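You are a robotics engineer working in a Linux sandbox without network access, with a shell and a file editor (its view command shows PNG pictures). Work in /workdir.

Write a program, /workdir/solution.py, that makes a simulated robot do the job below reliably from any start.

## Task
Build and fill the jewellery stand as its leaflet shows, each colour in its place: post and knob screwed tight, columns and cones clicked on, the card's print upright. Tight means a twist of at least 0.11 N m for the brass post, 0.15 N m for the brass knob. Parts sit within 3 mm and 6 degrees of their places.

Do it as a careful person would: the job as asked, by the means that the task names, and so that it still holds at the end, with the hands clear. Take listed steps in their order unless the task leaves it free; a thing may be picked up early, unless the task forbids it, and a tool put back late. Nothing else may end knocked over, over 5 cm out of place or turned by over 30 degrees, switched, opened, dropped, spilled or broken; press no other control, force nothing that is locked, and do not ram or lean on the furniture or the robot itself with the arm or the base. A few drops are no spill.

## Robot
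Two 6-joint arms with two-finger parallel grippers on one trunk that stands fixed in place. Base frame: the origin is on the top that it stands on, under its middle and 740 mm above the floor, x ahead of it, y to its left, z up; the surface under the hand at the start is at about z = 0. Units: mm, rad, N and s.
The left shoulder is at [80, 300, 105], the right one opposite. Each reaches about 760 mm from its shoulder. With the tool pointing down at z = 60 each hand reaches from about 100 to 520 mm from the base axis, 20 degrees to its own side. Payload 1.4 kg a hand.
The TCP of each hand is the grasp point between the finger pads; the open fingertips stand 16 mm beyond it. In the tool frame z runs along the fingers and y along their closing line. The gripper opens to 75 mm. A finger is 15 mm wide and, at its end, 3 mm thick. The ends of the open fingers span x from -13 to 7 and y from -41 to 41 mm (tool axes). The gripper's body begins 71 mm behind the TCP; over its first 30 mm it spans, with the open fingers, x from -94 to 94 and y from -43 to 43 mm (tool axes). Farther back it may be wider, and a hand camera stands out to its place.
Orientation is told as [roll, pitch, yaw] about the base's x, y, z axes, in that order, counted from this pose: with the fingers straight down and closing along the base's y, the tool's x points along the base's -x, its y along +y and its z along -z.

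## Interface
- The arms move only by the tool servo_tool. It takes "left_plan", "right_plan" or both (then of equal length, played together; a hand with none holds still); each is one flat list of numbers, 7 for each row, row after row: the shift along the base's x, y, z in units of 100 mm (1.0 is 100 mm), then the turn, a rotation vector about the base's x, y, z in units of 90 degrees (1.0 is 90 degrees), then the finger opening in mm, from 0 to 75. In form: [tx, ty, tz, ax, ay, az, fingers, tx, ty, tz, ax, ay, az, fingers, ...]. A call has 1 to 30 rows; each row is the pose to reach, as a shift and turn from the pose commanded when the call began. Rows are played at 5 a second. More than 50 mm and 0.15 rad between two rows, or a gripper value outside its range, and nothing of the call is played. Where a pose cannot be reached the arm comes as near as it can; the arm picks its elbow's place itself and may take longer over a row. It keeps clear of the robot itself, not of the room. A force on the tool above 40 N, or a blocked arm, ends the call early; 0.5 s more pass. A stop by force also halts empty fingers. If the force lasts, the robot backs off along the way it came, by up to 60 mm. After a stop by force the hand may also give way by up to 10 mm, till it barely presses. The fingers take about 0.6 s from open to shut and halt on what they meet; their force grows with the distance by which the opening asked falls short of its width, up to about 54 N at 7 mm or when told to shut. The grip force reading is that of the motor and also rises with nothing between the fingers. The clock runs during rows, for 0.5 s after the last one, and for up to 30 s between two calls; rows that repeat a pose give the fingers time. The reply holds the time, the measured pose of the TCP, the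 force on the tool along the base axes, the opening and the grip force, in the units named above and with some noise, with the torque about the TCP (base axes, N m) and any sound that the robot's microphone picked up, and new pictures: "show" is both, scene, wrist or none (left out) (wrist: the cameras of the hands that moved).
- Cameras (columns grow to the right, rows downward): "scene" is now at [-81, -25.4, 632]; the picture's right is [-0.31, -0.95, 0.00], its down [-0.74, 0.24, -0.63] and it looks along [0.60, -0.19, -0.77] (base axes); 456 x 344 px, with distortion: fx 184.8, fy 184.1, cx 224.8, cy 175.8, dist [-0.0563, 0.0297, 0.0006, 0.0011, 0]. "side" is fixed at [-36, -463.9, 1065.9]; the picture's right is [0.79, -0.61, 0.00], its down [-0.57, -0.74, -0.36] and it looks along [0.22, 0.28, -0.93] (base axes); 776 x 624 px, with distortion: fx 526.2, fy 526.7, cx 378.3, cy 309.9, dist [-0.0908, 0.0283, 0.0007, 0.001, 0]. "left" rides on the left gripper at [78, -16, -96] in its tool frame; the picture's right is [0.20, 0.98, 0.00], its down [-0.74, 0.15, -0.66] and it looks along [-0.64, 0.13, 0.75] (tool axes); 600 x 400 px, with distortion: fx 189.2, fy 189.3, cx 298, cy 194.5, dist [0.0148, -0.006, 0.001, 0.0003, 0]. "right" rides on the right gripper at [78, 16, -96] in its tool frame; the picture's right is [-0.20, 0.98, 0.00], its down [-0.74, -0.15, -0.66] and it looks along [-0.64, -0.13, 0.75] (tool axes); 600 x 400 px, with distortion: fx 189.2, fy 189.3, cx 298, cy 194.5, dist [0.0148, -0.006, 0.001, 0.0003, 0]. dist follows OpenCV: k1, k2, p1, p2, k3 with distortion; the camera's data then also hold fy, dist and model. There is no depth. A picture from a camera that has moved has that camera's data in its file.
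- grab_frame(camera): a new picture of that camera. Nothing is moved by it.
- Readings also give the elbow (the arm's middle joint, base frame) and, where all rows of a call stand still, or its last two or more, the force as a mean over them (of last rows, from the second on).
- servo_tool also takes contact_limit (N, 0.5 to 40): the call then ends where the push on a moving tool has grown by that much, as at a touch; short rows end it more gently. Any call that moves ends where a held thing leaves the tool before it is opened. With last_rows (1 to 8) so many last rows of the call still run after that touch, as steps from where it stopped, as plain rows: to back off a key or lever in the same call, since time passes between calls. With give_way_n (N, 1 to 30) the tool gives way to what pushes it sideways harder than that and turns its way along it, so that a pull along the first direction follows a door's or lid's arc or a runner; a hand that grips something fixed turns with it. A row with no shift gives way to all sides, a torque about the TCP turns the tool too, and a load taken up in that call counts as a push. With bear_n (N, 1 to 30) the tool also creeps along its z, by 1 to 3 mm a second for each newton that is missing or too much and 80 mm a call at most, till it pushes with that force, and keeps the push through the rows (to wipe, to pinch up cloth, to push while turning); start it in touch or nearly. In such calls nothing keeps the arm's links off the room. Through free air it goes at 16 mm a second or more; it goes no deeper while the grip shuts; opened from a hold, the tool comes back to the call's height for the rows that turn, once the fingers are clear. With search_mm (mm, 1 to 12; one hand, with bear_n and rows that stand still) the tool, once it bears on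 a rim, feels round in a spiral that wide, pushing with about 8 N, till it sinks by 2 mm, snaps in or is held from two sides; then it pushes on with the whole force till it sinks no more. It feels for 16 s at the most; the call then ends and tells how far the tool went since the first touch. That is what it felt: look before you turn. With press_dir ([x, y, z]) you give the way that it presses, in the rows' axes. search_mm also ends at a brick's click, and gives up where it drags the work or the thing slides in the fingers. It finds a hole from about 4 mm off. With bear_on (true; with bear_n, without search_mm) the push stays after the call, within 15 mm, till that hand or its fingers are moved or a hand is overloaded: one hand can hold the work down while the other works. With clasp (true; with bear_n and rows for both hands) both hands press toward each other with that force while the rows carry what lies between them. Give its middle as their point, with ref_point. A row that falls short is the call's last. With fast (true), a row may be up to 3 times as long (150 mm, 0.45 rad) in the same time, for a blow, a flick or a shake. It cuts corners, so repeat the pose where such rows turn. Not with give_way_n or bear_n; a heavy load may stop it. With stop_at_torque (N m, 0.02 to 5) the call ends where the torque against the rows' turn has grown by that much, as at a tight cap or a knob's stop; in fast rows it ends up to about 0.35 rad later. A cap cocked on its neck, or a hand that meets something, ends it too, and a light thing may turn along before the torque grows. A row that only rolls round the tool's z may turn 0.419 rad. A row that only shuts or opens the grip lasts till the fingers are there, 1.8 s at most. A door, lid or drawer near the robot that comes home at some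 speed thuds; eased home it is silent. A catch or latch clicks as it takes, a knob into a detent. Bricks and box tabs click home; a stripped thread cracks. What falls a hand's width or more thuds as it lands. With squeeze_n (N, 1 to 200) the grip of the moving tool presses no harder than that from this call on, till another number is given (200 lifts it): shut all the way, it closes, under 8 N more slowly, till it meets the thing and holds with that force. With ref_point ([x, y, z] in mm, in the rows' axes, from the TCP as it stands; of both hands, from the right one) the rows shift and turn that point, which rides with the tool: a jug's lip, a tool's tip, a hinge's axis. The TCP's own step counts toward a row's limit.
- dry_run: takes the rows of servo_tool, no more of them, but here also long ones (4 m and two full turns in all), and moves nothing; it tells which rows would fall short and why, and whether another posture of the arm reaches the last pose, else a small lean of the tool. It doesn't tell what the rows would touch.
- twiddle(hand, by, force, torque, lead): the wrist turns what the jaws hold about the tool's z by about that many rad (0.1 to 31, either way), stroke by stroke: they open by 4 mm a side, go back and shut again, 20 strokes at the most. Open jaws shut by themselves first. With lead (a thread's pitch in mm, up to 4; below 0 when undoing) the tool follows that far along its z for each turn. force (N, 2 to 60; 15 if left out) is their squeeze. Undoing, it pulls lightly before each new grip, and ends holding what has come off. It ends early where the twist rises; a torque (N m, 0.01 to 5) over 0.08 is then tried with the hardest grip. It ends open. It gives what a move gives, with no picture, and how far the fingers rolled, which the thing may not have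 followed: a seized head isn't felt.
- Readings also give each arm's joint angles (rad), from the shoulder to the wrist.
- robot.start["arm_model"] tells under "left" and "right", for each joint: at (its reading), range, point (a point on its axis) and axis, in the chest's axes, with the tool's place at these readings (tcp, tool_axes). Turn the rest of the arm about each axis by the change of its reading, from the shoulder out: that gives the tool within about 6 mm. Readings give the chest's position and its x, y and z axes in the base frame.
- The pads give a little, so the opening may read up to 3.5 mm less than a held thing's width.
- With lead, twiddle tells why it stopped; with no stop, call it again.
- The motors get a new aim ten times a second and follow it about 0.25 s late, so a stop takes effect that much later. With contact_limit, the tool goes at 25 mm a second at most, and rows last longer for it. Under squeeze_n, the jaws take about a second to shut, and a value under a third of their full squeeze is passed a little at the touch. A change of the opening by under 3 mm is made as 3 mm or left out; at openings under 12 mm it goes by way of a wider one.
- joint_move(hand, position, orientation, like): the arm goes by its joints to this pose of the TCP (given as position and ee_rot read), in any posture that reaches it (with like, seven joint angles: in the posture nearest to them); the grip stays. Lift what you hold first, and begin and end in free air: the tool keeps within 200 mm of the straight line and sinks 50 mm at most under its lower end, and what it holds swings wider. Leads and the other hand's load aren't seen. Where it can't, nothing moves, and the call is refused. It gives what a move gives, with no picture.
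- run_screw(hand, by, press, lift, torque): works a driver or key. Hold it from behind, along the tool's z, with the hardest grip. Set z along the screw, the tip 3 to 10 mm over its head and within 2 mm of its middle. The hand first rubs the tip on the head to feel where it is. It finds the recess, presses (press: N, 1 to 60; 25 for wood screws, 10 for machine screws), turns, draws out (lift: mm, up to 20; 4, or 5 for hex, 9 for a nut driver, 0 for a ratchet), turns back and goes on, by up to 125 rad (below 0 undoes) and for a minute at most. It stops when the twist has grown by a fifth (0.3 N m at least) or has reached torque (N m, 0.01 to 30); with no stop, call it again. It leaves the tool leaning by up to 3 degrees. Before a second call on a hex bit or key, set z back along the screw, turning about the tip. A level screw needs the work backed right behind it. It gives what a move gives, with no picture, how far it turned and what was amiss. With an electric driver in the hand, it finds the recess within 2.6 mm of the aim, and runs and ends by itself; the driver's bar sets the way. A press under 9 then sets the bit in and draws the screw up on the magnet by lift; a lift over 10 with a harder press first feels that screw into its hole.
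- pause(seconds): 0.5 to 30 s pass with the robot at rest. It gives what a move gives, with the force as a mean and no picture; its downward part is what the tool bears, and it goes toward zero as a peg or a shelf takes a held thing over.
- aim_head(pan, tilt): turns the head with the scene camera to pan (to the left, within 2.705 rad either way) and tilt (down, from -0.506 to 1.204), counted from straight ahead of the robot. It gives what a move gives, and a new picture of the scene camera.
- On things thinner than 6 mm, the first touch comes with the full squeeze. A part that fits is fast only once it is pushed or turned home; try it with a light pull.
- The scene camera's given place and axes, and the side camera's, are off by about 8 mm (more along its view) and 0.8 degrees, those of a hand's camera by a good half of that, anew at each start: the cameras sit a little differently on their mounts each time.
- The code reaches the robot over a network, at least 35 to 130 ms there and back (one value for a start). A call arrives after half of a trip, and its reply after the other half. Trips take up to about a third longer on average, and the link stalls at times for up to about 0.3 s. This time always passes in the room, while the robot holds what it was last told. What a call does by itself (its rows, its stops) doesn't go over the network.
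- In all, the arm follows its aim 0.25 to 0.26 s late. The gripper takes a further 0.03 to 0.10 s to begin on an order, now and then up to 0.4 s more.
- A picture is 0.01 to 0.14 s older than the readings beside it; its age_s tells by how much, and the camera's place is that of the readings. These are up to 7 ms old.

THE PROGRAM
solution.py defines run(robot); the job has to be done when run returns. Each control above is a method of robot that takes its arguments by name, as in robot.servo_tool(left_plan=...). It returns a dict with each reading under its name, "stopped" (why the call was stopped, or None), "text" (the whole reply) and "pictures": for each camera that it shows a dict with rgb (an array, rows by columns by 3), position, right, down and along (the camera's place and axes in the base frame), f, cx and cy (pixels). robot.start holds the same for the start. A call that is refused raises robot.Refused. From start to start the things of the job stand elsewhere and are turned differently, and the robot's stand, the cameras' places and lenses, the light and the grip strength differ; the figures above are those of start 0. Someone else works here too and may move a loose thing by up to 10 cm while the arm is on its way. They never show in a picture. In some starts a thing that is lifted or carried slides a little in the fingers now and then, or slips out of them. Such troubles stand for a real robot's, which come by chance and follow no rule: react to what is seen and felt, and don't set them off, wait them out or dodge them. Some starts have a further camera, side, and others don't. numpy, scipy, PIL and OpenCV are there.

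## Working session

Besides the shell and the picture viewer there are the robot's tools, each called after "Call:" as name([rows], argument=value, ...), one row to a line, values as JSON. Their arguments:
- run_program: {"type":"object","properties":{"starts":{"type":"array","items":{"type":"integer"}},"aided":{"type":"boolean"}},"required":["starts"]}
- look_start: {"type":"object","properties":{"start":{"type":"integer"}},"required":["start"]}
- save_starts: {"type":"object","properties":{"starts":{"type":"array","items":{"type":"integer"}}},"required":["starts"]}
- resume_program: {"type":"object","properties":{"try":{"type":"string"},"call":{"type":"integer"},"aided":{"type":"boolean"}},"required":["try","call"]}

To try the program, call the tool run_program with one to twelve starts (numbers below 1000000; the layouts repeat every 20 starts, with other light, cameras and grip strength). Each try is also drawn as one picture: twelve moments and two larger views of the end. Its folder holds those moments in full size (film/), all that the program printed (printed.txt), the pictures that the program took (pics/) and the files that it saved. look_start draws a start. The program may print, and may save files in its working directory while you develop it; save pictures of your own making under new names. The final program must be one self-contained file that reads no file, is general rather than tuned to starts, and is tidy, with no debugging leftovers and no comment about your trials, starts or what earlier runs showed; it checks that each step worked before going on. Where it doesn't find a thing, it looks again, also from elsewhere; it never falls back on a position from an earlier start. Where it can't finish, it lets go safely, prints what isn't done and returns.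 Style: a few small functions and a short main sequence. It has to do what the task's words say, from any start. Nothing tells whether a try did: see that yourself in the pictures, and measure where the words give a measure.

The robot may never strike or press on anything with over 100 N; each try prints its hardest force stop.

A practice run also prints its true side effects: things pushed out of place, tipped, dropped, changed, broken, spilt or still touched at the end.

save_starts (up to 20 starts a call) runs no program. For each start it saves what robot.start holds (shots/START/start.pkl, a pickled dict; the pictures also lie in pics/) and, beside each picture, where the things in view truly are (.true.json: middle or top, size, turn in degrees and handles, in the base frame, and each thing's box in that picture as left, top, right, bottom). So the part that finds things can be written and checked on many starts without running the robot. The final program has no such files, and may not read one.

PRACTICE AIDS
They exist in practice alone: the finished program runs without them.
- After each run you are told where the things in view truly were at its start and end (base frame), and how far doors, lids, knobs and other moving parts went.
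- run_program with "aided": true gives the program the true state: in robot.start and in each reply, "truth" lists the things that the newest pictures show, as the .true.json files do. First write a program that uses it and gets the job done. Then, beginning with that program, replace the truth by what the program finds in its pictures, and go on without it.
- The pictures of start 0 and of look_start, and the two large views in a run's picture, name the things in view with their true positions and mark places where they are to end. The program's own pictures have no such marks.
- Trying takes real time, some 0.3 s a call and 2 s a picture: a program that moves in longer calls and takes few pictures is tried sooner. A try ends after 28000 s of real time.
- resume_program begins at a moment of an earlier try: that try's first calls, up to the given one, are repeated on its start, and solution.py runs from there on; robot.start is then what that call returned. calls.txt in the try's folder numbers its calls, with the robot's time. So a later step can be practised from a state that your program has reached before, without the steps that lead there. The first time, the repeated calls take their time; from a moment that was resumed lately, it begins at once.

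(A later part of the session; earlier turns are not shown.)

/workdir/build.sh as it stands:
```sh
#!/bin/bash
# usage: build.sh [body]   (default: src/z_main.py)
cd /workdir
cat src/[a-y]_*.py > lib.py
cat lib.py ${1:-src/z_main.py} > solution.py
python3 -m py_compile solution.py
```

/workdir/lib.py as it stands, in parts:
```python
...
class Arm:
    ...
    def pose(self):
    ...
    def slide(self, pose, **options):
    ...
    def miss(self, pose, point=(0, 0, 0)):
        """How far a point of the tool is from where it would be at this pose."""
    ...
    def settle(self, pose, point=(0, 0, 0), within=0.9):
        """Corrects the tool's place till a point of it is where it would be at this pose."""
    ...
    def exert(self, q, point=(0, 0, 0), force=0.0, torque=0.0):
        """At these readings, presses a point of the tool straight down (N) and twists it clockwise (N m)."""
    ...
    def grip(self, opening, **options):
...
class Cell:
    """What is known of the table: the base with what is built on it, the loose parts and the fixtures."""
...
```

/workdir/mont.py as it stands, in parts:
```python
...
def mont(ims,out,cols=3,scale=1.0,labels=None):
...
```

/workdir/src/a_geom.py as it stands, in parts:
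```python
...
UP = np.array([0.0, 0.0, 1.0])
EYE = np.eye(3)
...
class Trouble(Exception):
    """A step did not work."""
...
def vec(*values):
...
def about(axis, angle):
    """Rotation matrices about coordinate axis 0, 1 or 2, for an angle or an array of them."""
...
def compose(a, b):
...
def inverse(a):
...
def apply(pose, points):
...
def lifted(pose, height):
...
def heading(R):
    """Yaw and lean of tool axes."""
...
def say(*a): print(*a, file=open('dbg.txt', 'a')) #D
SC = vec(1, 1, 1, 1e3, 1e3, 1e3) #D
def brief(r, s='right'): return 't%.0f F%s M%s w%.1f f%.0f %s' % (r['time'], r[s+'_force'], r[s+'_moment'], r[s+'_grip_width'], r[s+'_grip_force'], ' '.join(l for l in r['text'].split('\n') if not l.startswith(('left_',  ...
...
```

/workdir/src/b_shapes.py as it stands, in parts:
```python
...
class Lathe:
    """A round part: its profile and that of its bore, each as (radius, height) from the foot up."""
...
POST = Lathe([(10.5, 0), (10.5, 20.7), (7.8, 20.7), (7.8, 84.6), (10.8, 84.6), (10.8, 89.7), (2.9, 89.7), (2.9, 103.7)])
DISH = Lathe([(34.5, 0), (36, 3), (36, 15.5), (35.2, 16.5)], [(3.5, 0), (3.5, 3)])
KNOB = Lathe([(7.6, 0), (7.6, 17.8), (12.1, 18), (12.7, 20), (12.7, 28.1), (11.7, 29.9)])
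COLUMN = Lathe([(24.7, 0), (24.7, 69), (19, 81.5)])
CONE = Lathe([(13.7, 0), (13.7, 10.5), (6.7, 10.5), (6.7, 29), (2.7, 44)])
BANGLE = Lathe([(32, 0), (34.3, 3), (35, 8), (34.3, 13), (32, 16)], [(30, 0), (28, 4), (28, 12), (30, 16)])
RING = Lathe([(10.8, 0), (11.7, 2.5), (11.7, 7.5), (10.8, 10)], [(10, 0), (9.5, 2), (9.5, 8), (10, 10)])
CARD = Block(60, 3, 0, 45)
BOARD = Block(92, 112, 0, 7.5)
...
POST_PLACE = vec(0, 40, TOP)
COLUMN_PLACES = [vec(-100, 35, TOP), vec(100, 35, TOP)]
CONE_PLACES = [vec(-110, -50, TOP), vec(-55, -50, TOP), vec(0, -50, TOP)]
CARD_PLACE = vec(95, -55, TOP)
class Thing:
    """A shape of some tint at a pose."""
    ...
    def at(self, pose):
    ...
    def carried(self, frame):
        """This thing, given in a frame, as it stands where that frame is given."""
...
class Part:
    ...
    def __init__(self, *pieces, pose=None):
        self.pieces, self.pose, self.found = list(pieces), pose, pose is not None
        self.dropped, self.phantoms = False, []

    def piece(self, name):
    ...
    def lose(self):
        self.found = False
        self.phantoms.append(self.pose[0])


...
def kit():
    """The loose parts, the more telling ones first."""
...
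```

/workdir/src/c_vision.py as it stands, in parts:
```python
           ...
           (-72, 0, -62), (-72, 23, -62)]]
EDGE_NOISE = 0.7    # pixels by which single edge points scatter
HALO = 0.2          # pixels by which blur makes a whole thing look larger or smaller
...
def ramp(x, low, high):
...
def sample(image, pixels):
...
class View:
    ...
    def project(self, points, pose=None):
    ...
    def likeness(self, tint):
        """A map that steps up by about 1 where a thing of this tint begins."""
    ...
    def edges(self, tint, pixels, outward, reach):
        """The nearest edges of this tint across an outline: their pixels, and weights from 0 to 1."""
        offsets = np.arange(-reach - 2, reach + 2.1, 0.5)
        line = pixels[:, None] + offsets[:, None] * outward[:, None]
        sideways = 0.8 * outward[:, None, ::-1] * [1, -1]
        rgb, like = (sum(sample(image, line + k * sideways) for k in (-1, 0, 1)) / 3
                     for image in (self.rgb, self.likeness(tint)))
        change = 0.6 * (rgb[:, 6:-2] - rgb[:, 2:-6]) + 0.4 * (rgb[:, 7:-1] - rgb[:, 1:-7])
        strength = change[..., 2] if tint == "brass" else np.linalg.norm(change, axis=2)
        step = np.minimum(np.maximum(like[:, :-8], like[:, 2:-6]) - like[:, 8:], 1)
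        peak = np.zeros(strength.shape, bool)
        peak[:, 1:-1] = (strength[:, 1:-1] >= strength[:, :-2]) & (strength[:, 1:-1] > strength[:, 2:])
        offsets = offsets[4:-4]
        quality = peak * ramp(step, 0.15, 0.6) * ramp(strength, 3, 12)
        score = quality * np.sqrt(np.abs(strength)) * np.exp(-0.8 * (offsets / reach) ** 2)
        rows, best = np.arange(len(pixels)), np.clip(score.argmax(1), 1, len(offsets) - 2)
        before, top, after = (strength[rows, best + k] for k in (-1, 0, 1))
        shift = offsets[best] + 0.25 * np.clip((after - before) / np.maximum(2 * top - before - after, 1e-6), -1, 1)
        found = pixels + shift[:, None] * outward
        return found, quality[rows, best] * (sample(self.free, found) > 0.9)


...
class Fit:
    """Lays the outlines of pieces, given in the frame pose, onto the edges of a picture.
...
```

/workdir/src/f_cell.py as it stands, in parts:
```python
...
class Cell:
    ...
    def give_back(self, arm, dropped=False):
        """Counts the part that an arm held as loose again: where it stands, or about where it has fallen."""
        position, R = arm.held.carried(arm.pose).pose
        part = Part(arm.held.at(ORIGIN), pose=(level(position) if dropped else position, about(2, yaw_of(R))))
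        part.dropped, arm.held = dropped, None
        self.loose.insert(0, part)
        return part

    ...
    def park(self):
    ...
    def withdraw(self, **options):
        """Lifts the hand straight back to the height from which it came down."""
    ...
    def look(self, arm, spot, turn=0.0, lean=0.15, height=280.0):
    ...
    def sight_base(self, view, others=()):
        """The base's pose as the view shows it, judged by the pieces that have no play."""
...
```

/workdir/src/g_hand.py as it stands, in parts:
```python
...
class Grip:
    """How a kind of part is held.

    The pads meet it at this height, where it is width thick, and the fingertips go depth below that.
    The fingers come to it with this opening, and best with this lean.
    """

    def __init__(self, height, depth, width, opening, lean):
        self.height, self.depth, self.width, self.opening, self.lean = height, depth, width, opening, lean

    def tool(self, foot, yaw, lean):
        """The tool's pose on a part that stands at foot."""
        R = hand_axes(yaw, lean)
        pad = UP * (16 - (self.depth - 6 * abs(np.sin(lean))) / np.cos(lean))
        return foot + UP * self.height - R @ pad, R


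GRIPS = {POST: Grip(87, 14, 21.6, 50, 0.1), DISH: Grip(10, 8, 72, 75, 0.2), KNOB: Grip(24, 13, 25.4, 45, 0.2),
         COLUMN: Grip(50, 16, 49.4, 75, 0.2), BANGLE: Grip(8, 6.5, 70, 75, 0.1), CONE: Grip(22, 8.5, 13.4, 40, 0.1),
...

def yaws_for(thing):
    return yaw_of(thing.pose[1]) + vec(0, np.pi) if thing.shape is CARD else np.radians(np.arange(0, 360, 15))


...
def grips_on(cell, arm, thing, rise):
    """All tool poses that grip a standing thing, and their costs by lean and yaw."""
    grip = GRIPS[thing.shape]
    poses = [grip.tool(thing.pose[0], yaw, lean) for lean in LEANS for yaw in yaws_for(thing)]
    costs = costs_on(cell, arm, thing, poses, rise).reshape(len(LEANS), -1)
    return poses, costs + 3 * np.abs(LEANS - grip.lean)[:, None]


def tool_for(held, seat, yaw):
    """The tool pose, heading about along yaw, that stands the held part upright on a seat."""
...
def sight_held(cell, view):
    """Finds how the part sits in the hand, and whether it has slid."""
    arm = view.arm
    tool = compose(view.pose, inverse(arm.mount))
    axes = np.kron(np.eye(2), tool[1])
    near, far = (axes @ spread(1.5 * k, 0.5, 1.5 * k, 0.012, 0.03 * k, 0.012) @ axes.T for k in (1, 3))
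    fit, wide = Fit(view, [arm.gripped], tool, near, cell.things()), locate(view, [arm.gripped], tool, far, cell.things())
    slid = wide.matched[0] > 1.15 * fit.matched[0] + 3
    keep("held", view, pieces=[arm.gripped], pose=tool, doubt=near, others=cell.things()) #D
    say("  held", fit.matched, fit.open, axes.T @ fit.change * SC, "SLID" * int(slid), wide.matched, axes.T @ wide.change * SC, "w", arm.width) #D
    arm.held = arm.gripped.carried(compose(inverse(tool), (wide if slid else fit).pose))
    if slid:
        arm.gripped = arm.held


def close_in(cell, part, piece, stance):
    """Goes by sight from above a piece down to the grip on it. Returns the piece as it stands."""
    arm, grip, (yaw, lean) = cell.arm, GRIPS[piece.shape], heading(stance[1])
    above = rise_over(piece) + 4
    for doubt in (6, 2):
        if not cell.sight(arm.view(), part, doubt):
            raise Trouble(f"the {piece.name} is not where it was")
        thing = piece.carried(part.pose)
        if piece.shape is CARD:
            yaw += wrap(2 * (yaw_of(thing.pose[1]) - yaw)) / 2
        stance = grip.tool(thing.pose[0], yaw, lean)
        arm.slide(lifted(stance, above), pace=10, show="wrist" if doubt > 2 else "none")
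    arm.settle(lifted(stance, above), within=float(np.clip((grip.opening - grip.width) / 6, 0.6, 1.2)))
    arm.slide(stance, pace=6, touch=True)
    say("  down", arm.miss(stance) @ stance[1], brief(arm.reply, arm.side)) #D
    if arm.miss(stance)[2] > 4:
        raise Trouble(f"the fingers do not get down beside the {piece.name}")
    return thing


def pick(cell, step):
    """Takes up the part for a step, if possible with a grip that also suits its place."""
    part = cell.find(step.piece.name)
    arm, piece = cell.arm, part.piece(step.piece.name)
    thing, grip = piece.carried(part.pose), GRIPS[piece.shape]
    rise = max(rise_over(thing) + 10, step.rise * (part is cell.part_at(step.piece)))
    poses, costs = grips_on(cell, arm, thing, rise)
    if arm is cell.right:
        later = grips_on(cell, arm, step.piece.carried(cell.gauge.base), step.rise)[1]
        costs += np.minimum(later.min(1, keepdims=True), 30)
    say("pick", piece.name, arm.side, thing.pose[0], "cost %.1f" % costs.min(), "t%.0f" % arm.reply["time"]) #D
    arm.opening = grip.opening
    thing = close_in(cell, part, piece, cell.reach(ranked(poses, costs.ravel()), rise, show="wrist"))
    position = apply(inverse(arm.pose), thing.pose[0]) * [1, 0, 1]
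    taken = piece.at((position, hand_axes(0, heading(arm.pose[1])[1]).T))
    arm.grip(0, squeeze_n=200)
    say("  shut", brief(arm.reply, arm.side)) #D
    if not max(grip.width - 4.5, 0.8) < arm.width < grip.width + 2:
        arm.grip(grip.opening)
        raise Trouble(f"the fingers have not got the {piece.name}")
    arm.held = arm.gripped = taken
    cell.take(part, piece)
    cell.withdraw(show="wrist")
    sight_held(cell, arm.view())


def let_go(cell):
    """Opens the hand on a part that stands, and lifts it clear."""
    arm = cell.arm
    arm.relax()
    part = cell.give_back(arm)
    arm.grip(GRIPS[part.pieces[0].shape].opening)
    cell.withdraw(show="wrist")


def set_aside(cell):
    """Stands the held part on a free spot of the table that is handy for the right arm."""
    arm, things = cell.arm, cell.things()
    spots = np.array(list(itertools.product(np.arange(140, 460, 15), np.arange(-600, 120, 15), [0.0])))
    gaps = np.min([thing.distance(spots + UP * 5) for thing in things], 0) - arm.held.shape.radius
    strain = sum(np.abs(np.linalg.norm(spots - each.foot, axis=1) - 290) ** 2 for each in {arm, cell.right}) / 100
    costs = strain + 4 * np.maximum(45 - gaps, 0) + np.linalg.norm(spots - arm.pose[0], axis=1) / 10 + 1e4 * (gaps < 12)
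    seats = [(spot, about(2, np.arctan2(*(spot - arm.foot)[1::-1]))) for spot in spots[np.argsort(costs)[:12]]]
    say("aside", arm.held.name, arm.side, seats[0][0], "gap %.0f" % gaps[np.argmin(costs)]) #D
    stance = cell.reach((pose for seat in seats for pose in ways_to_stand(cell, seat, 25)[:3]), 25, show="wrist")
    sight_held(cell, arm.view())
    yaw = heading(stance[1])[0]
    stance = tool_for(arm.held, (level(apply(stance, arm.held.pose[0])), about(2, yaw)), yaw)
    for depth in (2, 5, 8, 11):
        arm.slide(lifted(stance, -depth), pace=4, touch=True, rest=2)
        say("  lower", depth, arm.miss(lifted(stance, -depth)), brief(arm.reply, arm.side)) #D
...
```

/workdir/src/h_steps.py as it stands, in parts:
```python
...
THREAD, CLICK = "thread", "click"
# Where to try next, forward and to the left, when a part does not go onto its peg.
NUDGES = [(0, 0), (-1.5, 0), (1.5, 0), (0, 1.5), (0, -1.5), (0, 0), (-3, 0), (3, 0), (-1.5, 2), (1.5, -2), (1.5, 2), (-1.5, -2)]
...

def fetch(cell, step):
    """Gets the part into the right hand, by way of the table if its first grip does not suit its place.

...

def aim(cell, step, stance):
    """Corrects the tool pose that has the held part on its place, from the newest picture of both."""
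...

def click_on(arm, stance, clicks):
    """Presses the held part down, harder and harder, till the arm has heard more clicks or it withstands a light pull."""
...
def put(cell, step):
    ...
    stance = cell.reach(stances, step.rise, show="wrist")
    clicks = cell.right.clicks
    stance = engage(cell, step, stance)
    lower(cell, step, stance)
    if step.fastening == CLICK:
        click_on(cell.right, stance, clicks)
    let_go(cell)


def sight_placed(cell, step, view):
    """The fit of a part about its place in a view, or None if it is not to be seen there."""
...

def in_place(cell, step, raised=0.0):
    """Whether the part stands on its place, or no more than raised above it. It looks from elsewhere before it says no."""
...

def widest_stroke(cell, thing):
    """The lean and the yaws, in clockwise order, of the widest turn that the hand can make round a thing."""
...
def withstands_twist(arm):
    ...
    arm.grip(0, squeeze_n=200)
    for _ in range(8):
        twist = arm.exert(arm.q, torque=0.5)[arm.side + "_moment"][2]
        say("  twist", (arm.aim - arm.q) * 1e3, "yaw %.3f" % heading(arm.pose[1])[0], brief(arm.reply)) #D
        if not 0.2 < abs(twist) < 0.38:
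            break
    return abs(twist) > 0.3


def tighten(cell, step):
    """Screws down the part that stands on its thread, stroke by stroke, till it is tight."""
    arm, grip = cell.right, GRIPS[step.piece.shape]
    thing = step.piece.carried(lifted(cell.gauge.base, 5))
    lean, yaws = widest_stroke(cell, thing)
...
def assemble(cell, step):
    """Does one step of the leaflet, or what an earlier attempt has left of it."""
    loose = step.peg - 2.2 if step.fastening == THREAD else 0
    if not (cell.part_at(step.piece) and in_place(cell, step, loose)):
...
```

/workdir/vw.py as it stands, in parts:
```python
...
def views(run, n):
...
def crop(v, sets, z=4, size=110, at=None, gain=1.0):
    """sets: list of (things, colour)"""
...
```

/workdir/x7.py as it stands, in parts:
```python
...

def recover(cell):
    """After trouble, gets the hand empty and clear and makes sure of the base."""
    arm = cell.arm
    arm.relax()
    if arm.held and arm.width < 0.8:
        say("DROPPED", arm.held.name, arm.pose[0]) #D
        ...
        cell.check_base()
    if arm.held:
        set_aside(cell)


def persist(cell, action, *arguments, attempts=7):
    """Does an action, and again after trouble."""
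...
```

```bash
cd /workdir; python3 - <<'EOF'
import re
def sub(p, *pairs):
    s=open(p).read()
    for a,b in pairs:
        assert a in s, (p, a)
        s=s.replace(a,b)
    open(p,'w').write(s)
def between(p, a, b, new):
    s=open(p).read(); i=s.index(a); j=s.index(b, i) if b else len(s)
    open(p,'w').write(s[:i]+new+s[j:])
between('src/b_shapes.py','BANGLE = Lathe','CARD = Block','''BANGLE = Lathe([(32.9, 0), (34.2, 3), (35, 8), (34.2, 13), (32.9, 16)], [(29.6, 0), (28.4, 3), (28, 8), (28.4, 13), (29.6, 16)])
RING = Lathe([(11, 0), (11.5, 2.5), (11.5, 7.5), (11, 10)], [(9.3, 0), (8.3, 2.5), (8.3, 7.5), (9.3, 10)])
''')
sub('src/b_shapes.py',('''        self.dropped, self.phantoms = False, []
''','''        self.handled, self.dropped, self.phantoms = False, False, []
'''),('''        self.found = False
        self.phantoms''','''        self.found, self.dropped = False, self.handled
        self.phantoms'''))
sub('src/f_cell.py',('part.dropped, arm.held = dropped, None','part.handled, part.dropped, arm.held = True, dropped, None'))
sub('src/g_hand.py',
('''    The fingers come to it with this opening, and best with this lean.
''','''    The fingers come to it with this opening.
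'''),
('''width, opening, lean):
        self.height, self.depth, self.width, self.opening, self.lean = height, depth, width, opening, lean
''','''width, opening):
        self.height, self.depth, self.width, self.opening = height, depth, width, opening
'''),
('np.abs(LEANS - grip.lean)','np.abs(LEANS - BEST_LEAN)'),
('''    slid = wide.matched[0] > 1.15 * fit.matched[0] + 3
''','''    slid = wide.share > max(0.6, fit.share + 0.25) and wide.matched[0] > fit.matched[0] + 8
'''),
('''    arm.held = arm.gripped.carried(compose(inverse(tool), (wide if slid else fit).pose))
    if slid:
''','''    if slid or fit.matched[0] > 10:
        arm.held = arm.gripped.carried(compose(inverse(tool), (wide if slid else fit).pose))
    if slid:
'''),
('''    arm.slide(stance, pace=6, touch=True)
''','''    arm.slide(stance, pace=6, touch=True)
    if np.linalg.norm(arm.miss(stance)) > 2:
        arm.slide(stance, pace=6, touch=True)
'''),
('''    arm.opening = grip.opening
    thing = close_in''','''    if costs.min() >= 100:
        part.lose()
    arm.opening = grip.opening
    thing = close_in'''),
('''def let_go(cell):''','''def sink(arm, stance, top, bottom):
    """Lowers the held part, in small steps near these two heights above a pose, till it is held up.

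    Returns the height that it has come to.
    """
    reached = np.inf
    for height in np.arange(top - 3, bottom - 10, -3.0):
        if not bottom + 8 < height < top - 13:
            arm.slide(lifted(stance, height), pace=5, touch=True)
            before, reached = reached, arm.miss(stance, arm.held.pose[0])[2]
            say("    sink %.1f %.1f" % (height, reached), arm.reply[arm.side + "_force"]) #D
            if reached > max(before - 1, height + 2.5):
                break
    return reached


def let_go(cell):'''))
between('src/g_hand.py','GRIPS = {','def yaws_for','''GRIPS = {POST: Grip(87, 14, 21.6, 50), DISH: Grip(10, 8, 72, 75), KNOB: Grip(24, 13, 25.4, 45),
         COLUMN: Grip(50, 16, 49.4, 75), BANGLE: Grip(8, 6.5, 70, 75), CONE: Grip(22, 8.5, 13.4, 40),
         RING: Grip(5, 3.8, 23, 42), CARD: Grip(36, 10, 3, 24)}
LEANS = np.arange(-6, 8) * 0.1
BEST_LEAN = 0.2    # puts the fingertips straight under the wrist, so that pressing does not bend it


''')
between('src/g_hand.py','    for depth in (2, 5, 8, 11):','    let_go(cell)','''    sink(arm, stance, 14, -6)
''')
between('src/h_steps.py','# Where to try next','def fetch','''# Where to try, forward and to the left, till a part goes onto its peg; the first try is meant to miss.
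NUDGES = [(0, 5), (0, 0), (-1.5, 0), (1.5, 0), (0, 1.5), (0, -1.5), (0, 0), (-3, 0), (3, 0),
          (-1.5, 2), (1.5, -2), (1.5, 2), (-1.5, -2), (-4.5, 0), (4.5, 0)]


class Step:
    """A part and its place on the base.

    peg is the height of what it goes over there, and rest how high it stays till its fastening is made.
    """

    def __init__(self, name, place, peg, rest=0.0, fastening=None):
        self.piece = next(part.piece(name) for part in kit() if part.piece(name)).at((place, EYE))
        self.peg, self.rise, self.rest, self.fastening = peg, peg + 12, rest, fastening


def leaflet_steps():
    steps = [Step("post", POST_PLACE, 10.4, 3.9, THREAD), Step("dish", POST_PLACE + UP * 89.7, 14),
             Step("knob", POST_PLACE + UP * 92.7, 11, 6, THREAD)]
    steps += [Step("column", place, 19.5, 4, CLICK) for place in COLUMN_PLACES]
    for height, colours in ((0, ("red", "blue")), (16, ("yellow", "white")), (32, ("green", "purple"))):
        steps += [Step(colour + " bangle", place + UP * height, 81.5 - height) for colour, place in zip(colours, COLUMN_PLACES)]
    steps += [Step("cone", place, 7.9, 4, CLICK) for place in CONE_PLACES]
    steps += [Step(colour + " ring", place + UP * 10.5, 33.5) for colour, place in zip(("gold", "pink", "teal"), CONE_PLACES)]
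    return steps + [Step("card", CARD_PLACE, 11.4)]


''')
sub('src/h_steps.py',('''        pick(cell, step)
        stances''','''        if not cell.arm.held:
            pick(cell, step)
        stances'''))
between('src/h_steps.py','def aim(','def click_on','''def aim(cell, step, stance, felt=0.0):
    """Corrects the tool pose that has the held part on its place, from the newest picture of both.

    A picture leaves the distance in doubt: felt is how much higher than it shows the part has met its place.
    """
    arm = cell.right
    view = arm.view()
    base = cell.sight_base(view, [arm.held.carried(arm.pose)])
    if not base:
        raise Trouble("the base is not where it was")
    sight_held(cell, view)
    position, R = tool_for(arm.held, compose(base, step.piece.pose), heading(stance[1])[0])
    ray = R @ (arm.mount[0] - arm.held.pose[0])
    return position + felt * ray / ray[2], R


def engage(cell, step, stance):
    """Feels for the top of the peg, and then for the way onto it. Returns the corrected pose for the place."""
    arm, felt = cell.right, 0.0
    tried = stance = aim(cell, step, stance)
    for nudge in NUDGES:
        arm.slide(lifted(tried, step.peg + 4), pace=8, show="wrist")
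        stance = aim(cell, step, stance, felt)
        tried = stance[0] + about(2, heading(stance[1])[0]) @ vec(*nudge, 0), stance[1]
        arm.settle(lifted(tried, step.peg + 3), arm.held.pose[0])
        height = sink(arm, tried, step.peg, step.rest) + 1
        say("  peck", nudge, "at", arm.miss(stance, arm.held.pose[0]) @ about(2, heading(stance[1])[0]), "depth %.1f felt %.1f" % (step.peg - height, felt), brief(arm.reply)) #D
        if nudge is NUDGES[0] or height > step.peg + 2:
            felt += np.clip(height - step.peg, -5, 5)
            tried = lifted(tried, np.clip(height - step.peg, -2, 5))
        elif height < step.rest + min(0.5 * (step.peg - step.rest), 4):
            return stance
    raise Trouble(f"the {step.piece.name} does not go on")


def lay(cell, step, stance):
    """Lowers the held hoop over its column or cone, and centres it there."""
    arm = cell.right
    arm.slide(lifted(aim(cell, step, stance), step.peg + 4), pace=8, show="wrist")
    stance = aim(cell, step, stance)
    arm.settle(lifted(stance, step.peg + 3), arm.held.pose[0], 1.5)
    felt = sink(arm, stance, step.peg, 0) + 1
    say("  laid", arm.miss(stance, arm.held.pose[0]), brief(arm.reply)) #D
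    if felt > 8:
        raise Trouble(f"the {step.piece.name} does not go down")
    if step.piece.shape is BANGLE:
        arm.slide(lifted(stance, felt + 3), pace=8, show="wrist")
        stance = aim(cell, step, stance, felt)
        arm.settle(lifted(stance, 1.5), arm.held.pose[0])
        say("  centred", arm.miss(stance, arm.held.pose[0]), brief(arm.reply)) #D


''')
between('src/h_steps.py','    clicks = cell.right.clicks','def sight_placed','''    clicks = cell.right.clicks
    stance = (lay if step.piece.shape in (BANGLE, RING) else engage)(cell, step, stance)
    if step.fastening == CLICK:
        click_on(cell.right, stance, clicks)
    let_go(cell)


''')
between('src/h_steps.py','def in_place','def widest_stroke','''def card_in_slot(cell, view):
    """Whether a view from the front shows the card in its slot: it hides the far rail and not the near one."""
    base = cell.sight_base(view, [Thing("card", CARD, "light", CARD_PLACE).carried(cell.gauge.base)])
    if not base or (apply(inverse(base), view.pose[0]) - CARD_PLACE)[1] > -50:
        return False
    near, far = ([CARD_PLACE + (x, y, z) for x in range(-15, 16, 3)] for y, z in ((-6.8, 7), (5, 11)))
    near, far = (sample(view.likeness("brass"), view.project(apply(base, rail))).mean() for rail in (near, far))
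    say("  rails", near, far) #D
    return near - far > 0.4


def in_place(cell, step, raised=0.0):
    """Whether the part stands on its place, or no more than raised above it. It looks from elsewhere before it says no."""
    spot = apply(cell.gauge.base, step.piece.pose[0])
    for turn in (None, 0.5, -0.5):
        view = cell.right.view() if turn is None else cell.look(cell.right, spot, turn, 0.3, spot[2] + 170)
        if step.piece.shape is CARD:
            right = card_in_slot(cell, view)
        else:
            fit = sight_placed(cell, step, view)
            right = fit and np.hypot(*fit.change[:2]) < 2.4 and fit.change[2] < raised + 2.7
        if right:
            return True
    return False


''')
between('src/h_steps.py','    for _ in range(8):\n        twist','def tighten','''    for _ in range(8):
        before = arm.q[5]
        twist = arm.exert(arm.q, torque=0.6)[arm.side + "_moment"][2]
        say("  twist", "%.0f" % ((arm.q[5] - before) * 1e3), brief(arm.reply)) #D
        if not 0.008 < arm.q[5] - before < 0.036:
            break
    return twist > 0.3


''')
sub('src/h_steps.py',('loose = step.peg - 2.2 if step.fastening == THREAD else 0','loose = step.rest if step.fastening == THREAD else 0'),
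('lifted(cell.gauge.base, 5))','lifted(cell.gauge.base, step.rest))'))
sub('src/z_main.py',('''    if arm.held:
        set_aside(cell)
''','''    if arm.held and arm.held.shape is not CARD:
        set_aside(cell)
'''),('''        recover(cell)
    cell.withdraw()
    cell.park()''','''        recover(cell)
    if cell.arm.held:
        set_aside(cell)
    cell.withdraw()
    cell.park()'''))
open('ed.py','w').write('''def sub(p, *pairs):
    s=open(p).read()
    for a,b in pairs:
        assert a in s, (p, a)
        s=s.replace(a,b)
    open(p,'w').write(s)
def between(p, a, b, new):
    s=open(p).read(); i=s.index(a); j=s.index(b, i) if b else len(s)
    open(p,'w').write(s[:i]+new+s[j:])
''')
EOF
cat > dev_tail.py <<'EOF'
import os, traceback
_all, _run = leaflet_steps, run
def leaflet_steps():
    n = int(os.getcwd().split('start')[1]); s = _all()
    return [s[:3], s[3:9], s[11:], s[17:] + s[:3] + s[11:12]][n % 4] if SUBSETS else s
def run(robot):
    try: _run(robot)
    except Exception: say(traceback.format_exc()[-900:])
EOF
(cat src/z_main.py; echo "SUBSETS=1"; cat dev_tail.py) > x7.py; ./build.sh x7.py
cat > t15.py <<'EOF'
from vw import *
for run,n in (('014',0),('014',1),('014',2),('014',3)):
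  for v in views(run,n):
    if v.tag in('held','placed') and 'card' not in v.name and 'column' not in v.name:
        k=v.k;f=Fit(v,k['pieces'],k['pose'],k['doubt'],k['others']);A=np.kron(np.eye(2),k['pose'][1])
        if n==0 and v.t>370 or v.tag=='placed' and n==0 and v.t>150: continue
        print(n,v.tag,v.name,'%.0f'%v.t,f.matched,f.open,A.T@f.change*SC,f.halo)
EOF
python3 t15.py
```

```text
0 held post 98 [53] [88] [ 0.8 -0.6 -1.1  9.  -4.5 -2. ] [0.2]
0 held post 102 [69] [121] [  0.8  -0.7  -0.3  10.6 -14.6  -2.3] [0.2]
0 held post 104 [60] [119] [  0.4  -0.7  -0.6   8.6 -13.   -1.9] [0.1]
0 held post 108 [95] [130] [-2.5 -0.2 -2.8 -6.  58.7 -0.2] [-0.1]
0 placed post 120 [133] [172] [ 0.   0.4  4.   0.8  0.1 -0. ] [-0.]
0 placed post 127 [137] [164] [-0.4  0.5  4.1  3.1  0.1 -0. ] [-0.]
0 placed post 147 [126] [165] [-0.5  0.5  3.9  4.  -0.3 -0. ] [-0.]
0 held dish 313 [83] [108] [-0.9 -0.2 -0.  13.4  3.1 -2.8] [-0.3]
0 held dish 317 [57] [107] [-2.2 -1.1  2.5 24.1 57.5 -4.9] [-0.4]
0 held dish 318 [66] [128] [ -1.   -0.5   1.    1.6 -19.8   2.2] [-0.6]
0 held dish 330 [70] [119] [  0.3  -0.1  -1.1  -9.9 -16.9   2.5] [-0.3]
0 held dish 352 [71] [119] [ -0.   -0.5   1.2   9.2 -15.   -1.1] [-0.4]
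0 held dish 356 [66] [114] [-1.4 -1.3  2.7 26.3  5.1 -3.9] [-0.3]
0 held dish 357 [73] [123] [  0.1  -0.1   0.1   5.7 -13.7  -0.7] [-0.3]
1 held red bangle 189 [181] [204] [ 0.3  0.5  1.2  8.  10.4 -2. ] [0.1]
1 held red bangle 192 [152] [205] [ 0.2  0.8  1.5 12.4 12.6 -3. ] [-0.1]
1 held red bangle 219 [204] [228] [  1.2  -0.7   0.9 -15.2 -12.8   2. ] [-0.1]
1 held red bangle 223 [209] [227] [  0.8  -0.2   1.3  -2.9 -14.2   0.5] [0.]
1 held red bangle 224 [189] [227] [  0.5  -0.2   1.6  -2.5 -16.9   0.4] [0.]
1 held red bangle 234 [97] [122] [  1.7  -0.7  -0.5  11.1 -12.2  -0.4] [0.]
1 placed red bangle 247 [167] [201] [-2.5  1.1 -0.2 -4.2  1.7  0.1] [-0.4]
1 placed red bangle 249 [171] [183] [ -3.    1.   -0.6  -8.7 -12.4  -0. ] [-0.4]
1 held blue bangle 272 [197] [220] [ 0.1  0.5 -0.7 14.5 23.2 -1.4] [0.]
1 held blue bangle 274 [178] [218] [-0.1  0.5 -0.5 11.3 22.7 -1.1] [-0.]
1 held blue bangle 299 [177] [223] [  0.6  -0.7   0.4 -12.4 -14.2   1.6] [-0.1]
1 held blue bangle 303 [194] [220] [  0.3  -0.7   0.6  -9.4 -11.6   1.3] [-0.]
1 held blue bangle 304 [188] [223] [  0.4  -0.7   0.5 -10.  -10.9   1.4] [-0.]
1 held blue bangle 310 [98] [111] [  0.2  -0.5   0.7  -0.8 -28.5   0.3] [-0.3]
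1 placed blue bangle 320 [194] [226] [-1.1 -2.9 -0.5 -4.1 -4.4 -0. ] [-0.5]
1 placed blue bangle 323 [125] [185] [ -1.3  -2.6  -0.3  -0.1 -10.9   0.1] [-0.3]
1 placed blue bangle 326 [180] [193] [-0.6 -2.7 -0.6 -7.2  1.7 -0.2] [-0.4]
1 placed blue bangle 331 [164] [179] [-0.7 -2.5 -0.4 -4.1 -8.7 -0. ] [-0.4]
1 placed blue bangle 333 [125] [185] [ -1.4  -2.6  -0.3   0.5 -11.4   0.1] [-0.4]
1 placed blue bangle 336 [176] [194] [-0.7 -2.7 -0.4 -3.6  4.5 -0.1] [-0.4]
1 held blue bangle 358 [320] [346] [ 2.7 -0.1 -1.2 -1.7 -0.9 -1.1] [-0.1]
1 held blue bangle 359 [314] [345] [  2.6  -0.2  -0.8  -0.7 -10.9  -1.1] [0.]
1 held blue bangle 360 [284] [347] [ 2.7 -0.1 -1.2 -3.3 -7.2 -2.2] [-0.]
1 held blue bangle 367 [65] [65] [ 2.1 -0.4 -0.1  5.   4.4  1. ] [0.]
1 placed blue bangle 376 [171] [191] [ 2.7 -1.2  0.3  0.3  0.3 -0. ] [-0.4]
1 placed blue bangle 380 [121] [188] [  1.8  -0.1  -0.2   2.9 -16.    0.1] [-0.2]
1 placed blue bangle 383 [170] [183] [ 2.2 -0.3 -0.3 -3.  -0.7 -0.1] [-0.4]
2 held cone 100 [50] [50] [  0.6  -0.2   0.6   2.4 -21.1  -0.1] [0.]
2 held cone 104 [49] [50] [  0.7  -0.2   0.5   1.8 -25.1   0. ] [0.]
2 held cone 106 [48] [50] [  0.6  -0.2   0.6   2.4 -20.7  -0. ] [0.]
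2 placed cone 120 [103] [105] [ 0.1  0.1  0.6  4.8  1.2 -0.1] [0.1]
2 held gold ring 136 [44] [56] [  3.6   0.5  -0.9  -7.4 -22.4   0.2] [-0.]
2 held gold ring 140 [46] [58] [ -0.9   0.7   0.3 -10.7  18.5   2.2] [-0.1]
2 held gold ring 164 [37] [46] [ -0.1  -0.1   0.7   3.1 -18.4  -0.2] [-0.2]
2 held gold ring 167 [29] [45] [  0.2   0.1   0.4  -2.7 -21.9   0.2] [-0.1]
2 held gold ring 168 [24] [45] [  0.2   0.1   0.4  -2.6 -18.1   0.2] [-0.1]
2 placed gold ring 180 [26] [82] [ 0.2  0.2  0.  -0.3 -0.2  0. ] [0.1]
```

```bash
cd /workdir; python3 - <<'EOF'
from ed import *
sub('src/c_vision.py',('''        step = np.minimum(np.maximum(like[:, :-8], like[:, 2:-6]) - like[:, 8:], 1)
''','''        inner = np.maximum(like, SHADE * ramp(-rgb.max(2), -70, -45)) if tint in SHADED else like
        step = np.minimum(np.maximum(inner[:, :-8], inner[:, 2:-6]) - like[:, 8:], 1)
'''),('EDGE_NOISE =','SHADED, SHADE = ("mint",), 0.5\nEDGE_NOISE ='))
EOF
./build.sh x7.py
cat > t16.py <<'EOF'
from vw import *
V=[v for v in views('014',0) if v.tag=='held']
groups=[];
for v in V:
    if not groups or v.t-groups[-1][-1].t>18 or v.name!=groups[-1][-1].name or abs(v.t-352)<1 or abs(v.t-398)<1: groups.append([])
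    groups[-1].append(v)
for sh in ((),('mint','brass')):
    lib.SHADED=sh;print(sh)
    for g in groups:
        for v in g:
            k=v.k;f=Fit(v,g[0].k['pieces'],k['pose'],k['doubt'],k['others']);A=np.kron(np.eye(2),k['pose'][1]);p=g[0].k['pieces'][0]
            v.foot=apply(inverse(k['pose']),p.carried(f.pose).pose[0])-p.pose[0];v.s=f.share;v.f=f
        print(g[0].name,' '.join('%s%.2f'%(v.foot,v.s) for v in g[:6]))
g=groups[0][:3]+groups[1][:3]
mont([crop(v,[([p.carried(v.f.pose) for p in (groups[0] if 'post' in v.name else groups[1])[0].k['pieces']],(0,255,0))],4,112) for v in g],'v/m.png',3)
EOF
python3 t16.py
```

```text
()
post [ 0.4 -1.4 -1. ]0.60 [-0.5 -1.7 -0.1]0.57 [-0.8 -1.5 -0.4]0.50 [-0.1 -1.8 -0.3]0.72
dish [-0.8 -0.4 -0. ]0.77 [-1.2 -1.5  2.3]0.53 [-0.5 -0.6 -0. ]0.39 [-0.4  0.4  0.1]0.64
dish [-0.3 -0.7  1.2]0.60 [-1.5 -1.5  4.5]0.60 [-0.8 -1.2  3.5]0.37 [-0.4 -1.   1.4]0.67
dish [-0.1 -0.7  1. ]0.76 [ 0.  -0.4  0.4]0.48 [-1. -1.  2.]0.47 [ 0.3 -0.7  0.6]0.45 [ 0.6 -0.8  0.4]0.39 [-1.3  0.   3. ]0.38
('mint', 'brass')
post [ 0.4 -1.4 -1. ]0.60 [-0.5 -1.7 -0.1]0.57 [-0.8 -1.5 -0.4]0.50 [-0.1 -1.8 -0.3]0.72
dish [-0.7 -0.4 -0.1]0.77 [-0.2 -0.7 -0. ]0.73 [-0.3 -0.7 -0.1]0.70 [-0.6 -0.4 -0.1]0.80
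dish [-0.1 -0.8  0.9]0.70 [ 1.1 -0.8  0.1]0.72 [ 0.7 -0.8  0.1]0.65 [-0.2 -1.   1. ]0.80
dish [ 0.2 -0.7  0.6]0.80 [ 0.7 -0.7  0.1]0.66 [-0.6 -1.   1.6]0.70 [ 0.3 -0.8  0.7]0.66 [ 0.9 -0.9  0.3]0.66 [ 0.8 -0.5  0.4]0.74
```

View /workdir/v/m.png

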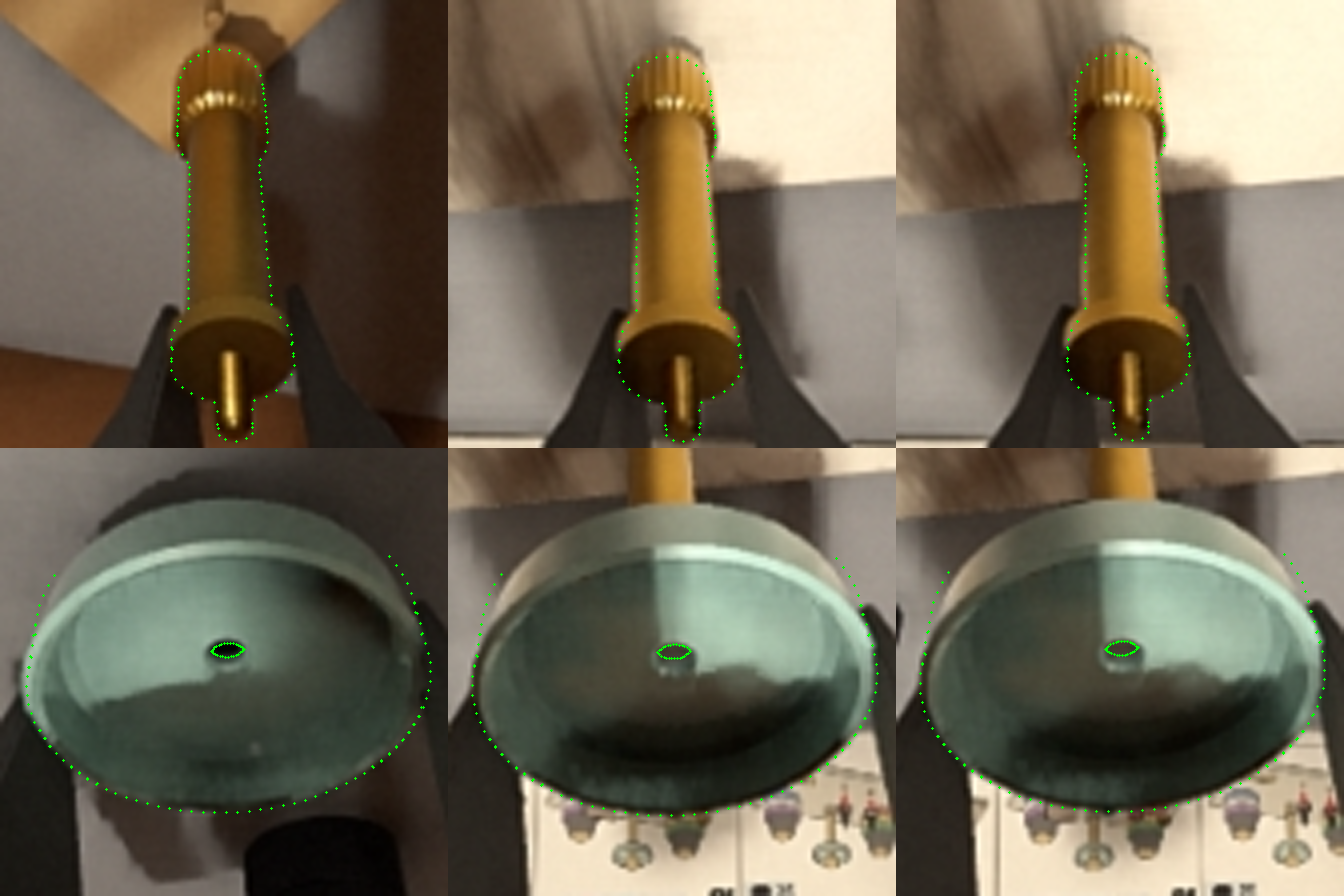

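```bash
cd /workdir; cat > dev_tail.py <<'EOF'
import os, traceback
def run(robot):
    cell, failed = Cell(robot), []
    try:
        persist(cell, Cell.survey, attempts=2)
        for step in leaflet_steps():
            if failed and failed[-1] in ('post', 'dish') and step.piece.name in ('dish', 'knob'): continue
            try: persist(cell, assemble, step, attempts=4)
            except Trouble as t:
                say("FAILED", step.piece.name, t); failed.append(step.piece.name)
                if len(failed) > 2: break
                persist(cell, finish, attempts=2)
        persist(cell, finish, attempts=2)
    except Exception: say("CRASH", traceback.format_exc()[-900:])
    say("END", failed, "t%.0f" % cell.arm.reply["time"], "cpu %.0f" % __import__("time").process_time())
EOF
cat src/z_main.py dev_tail.py > x7.py; ./build.sh x7.py
```

```text
(no output)
```

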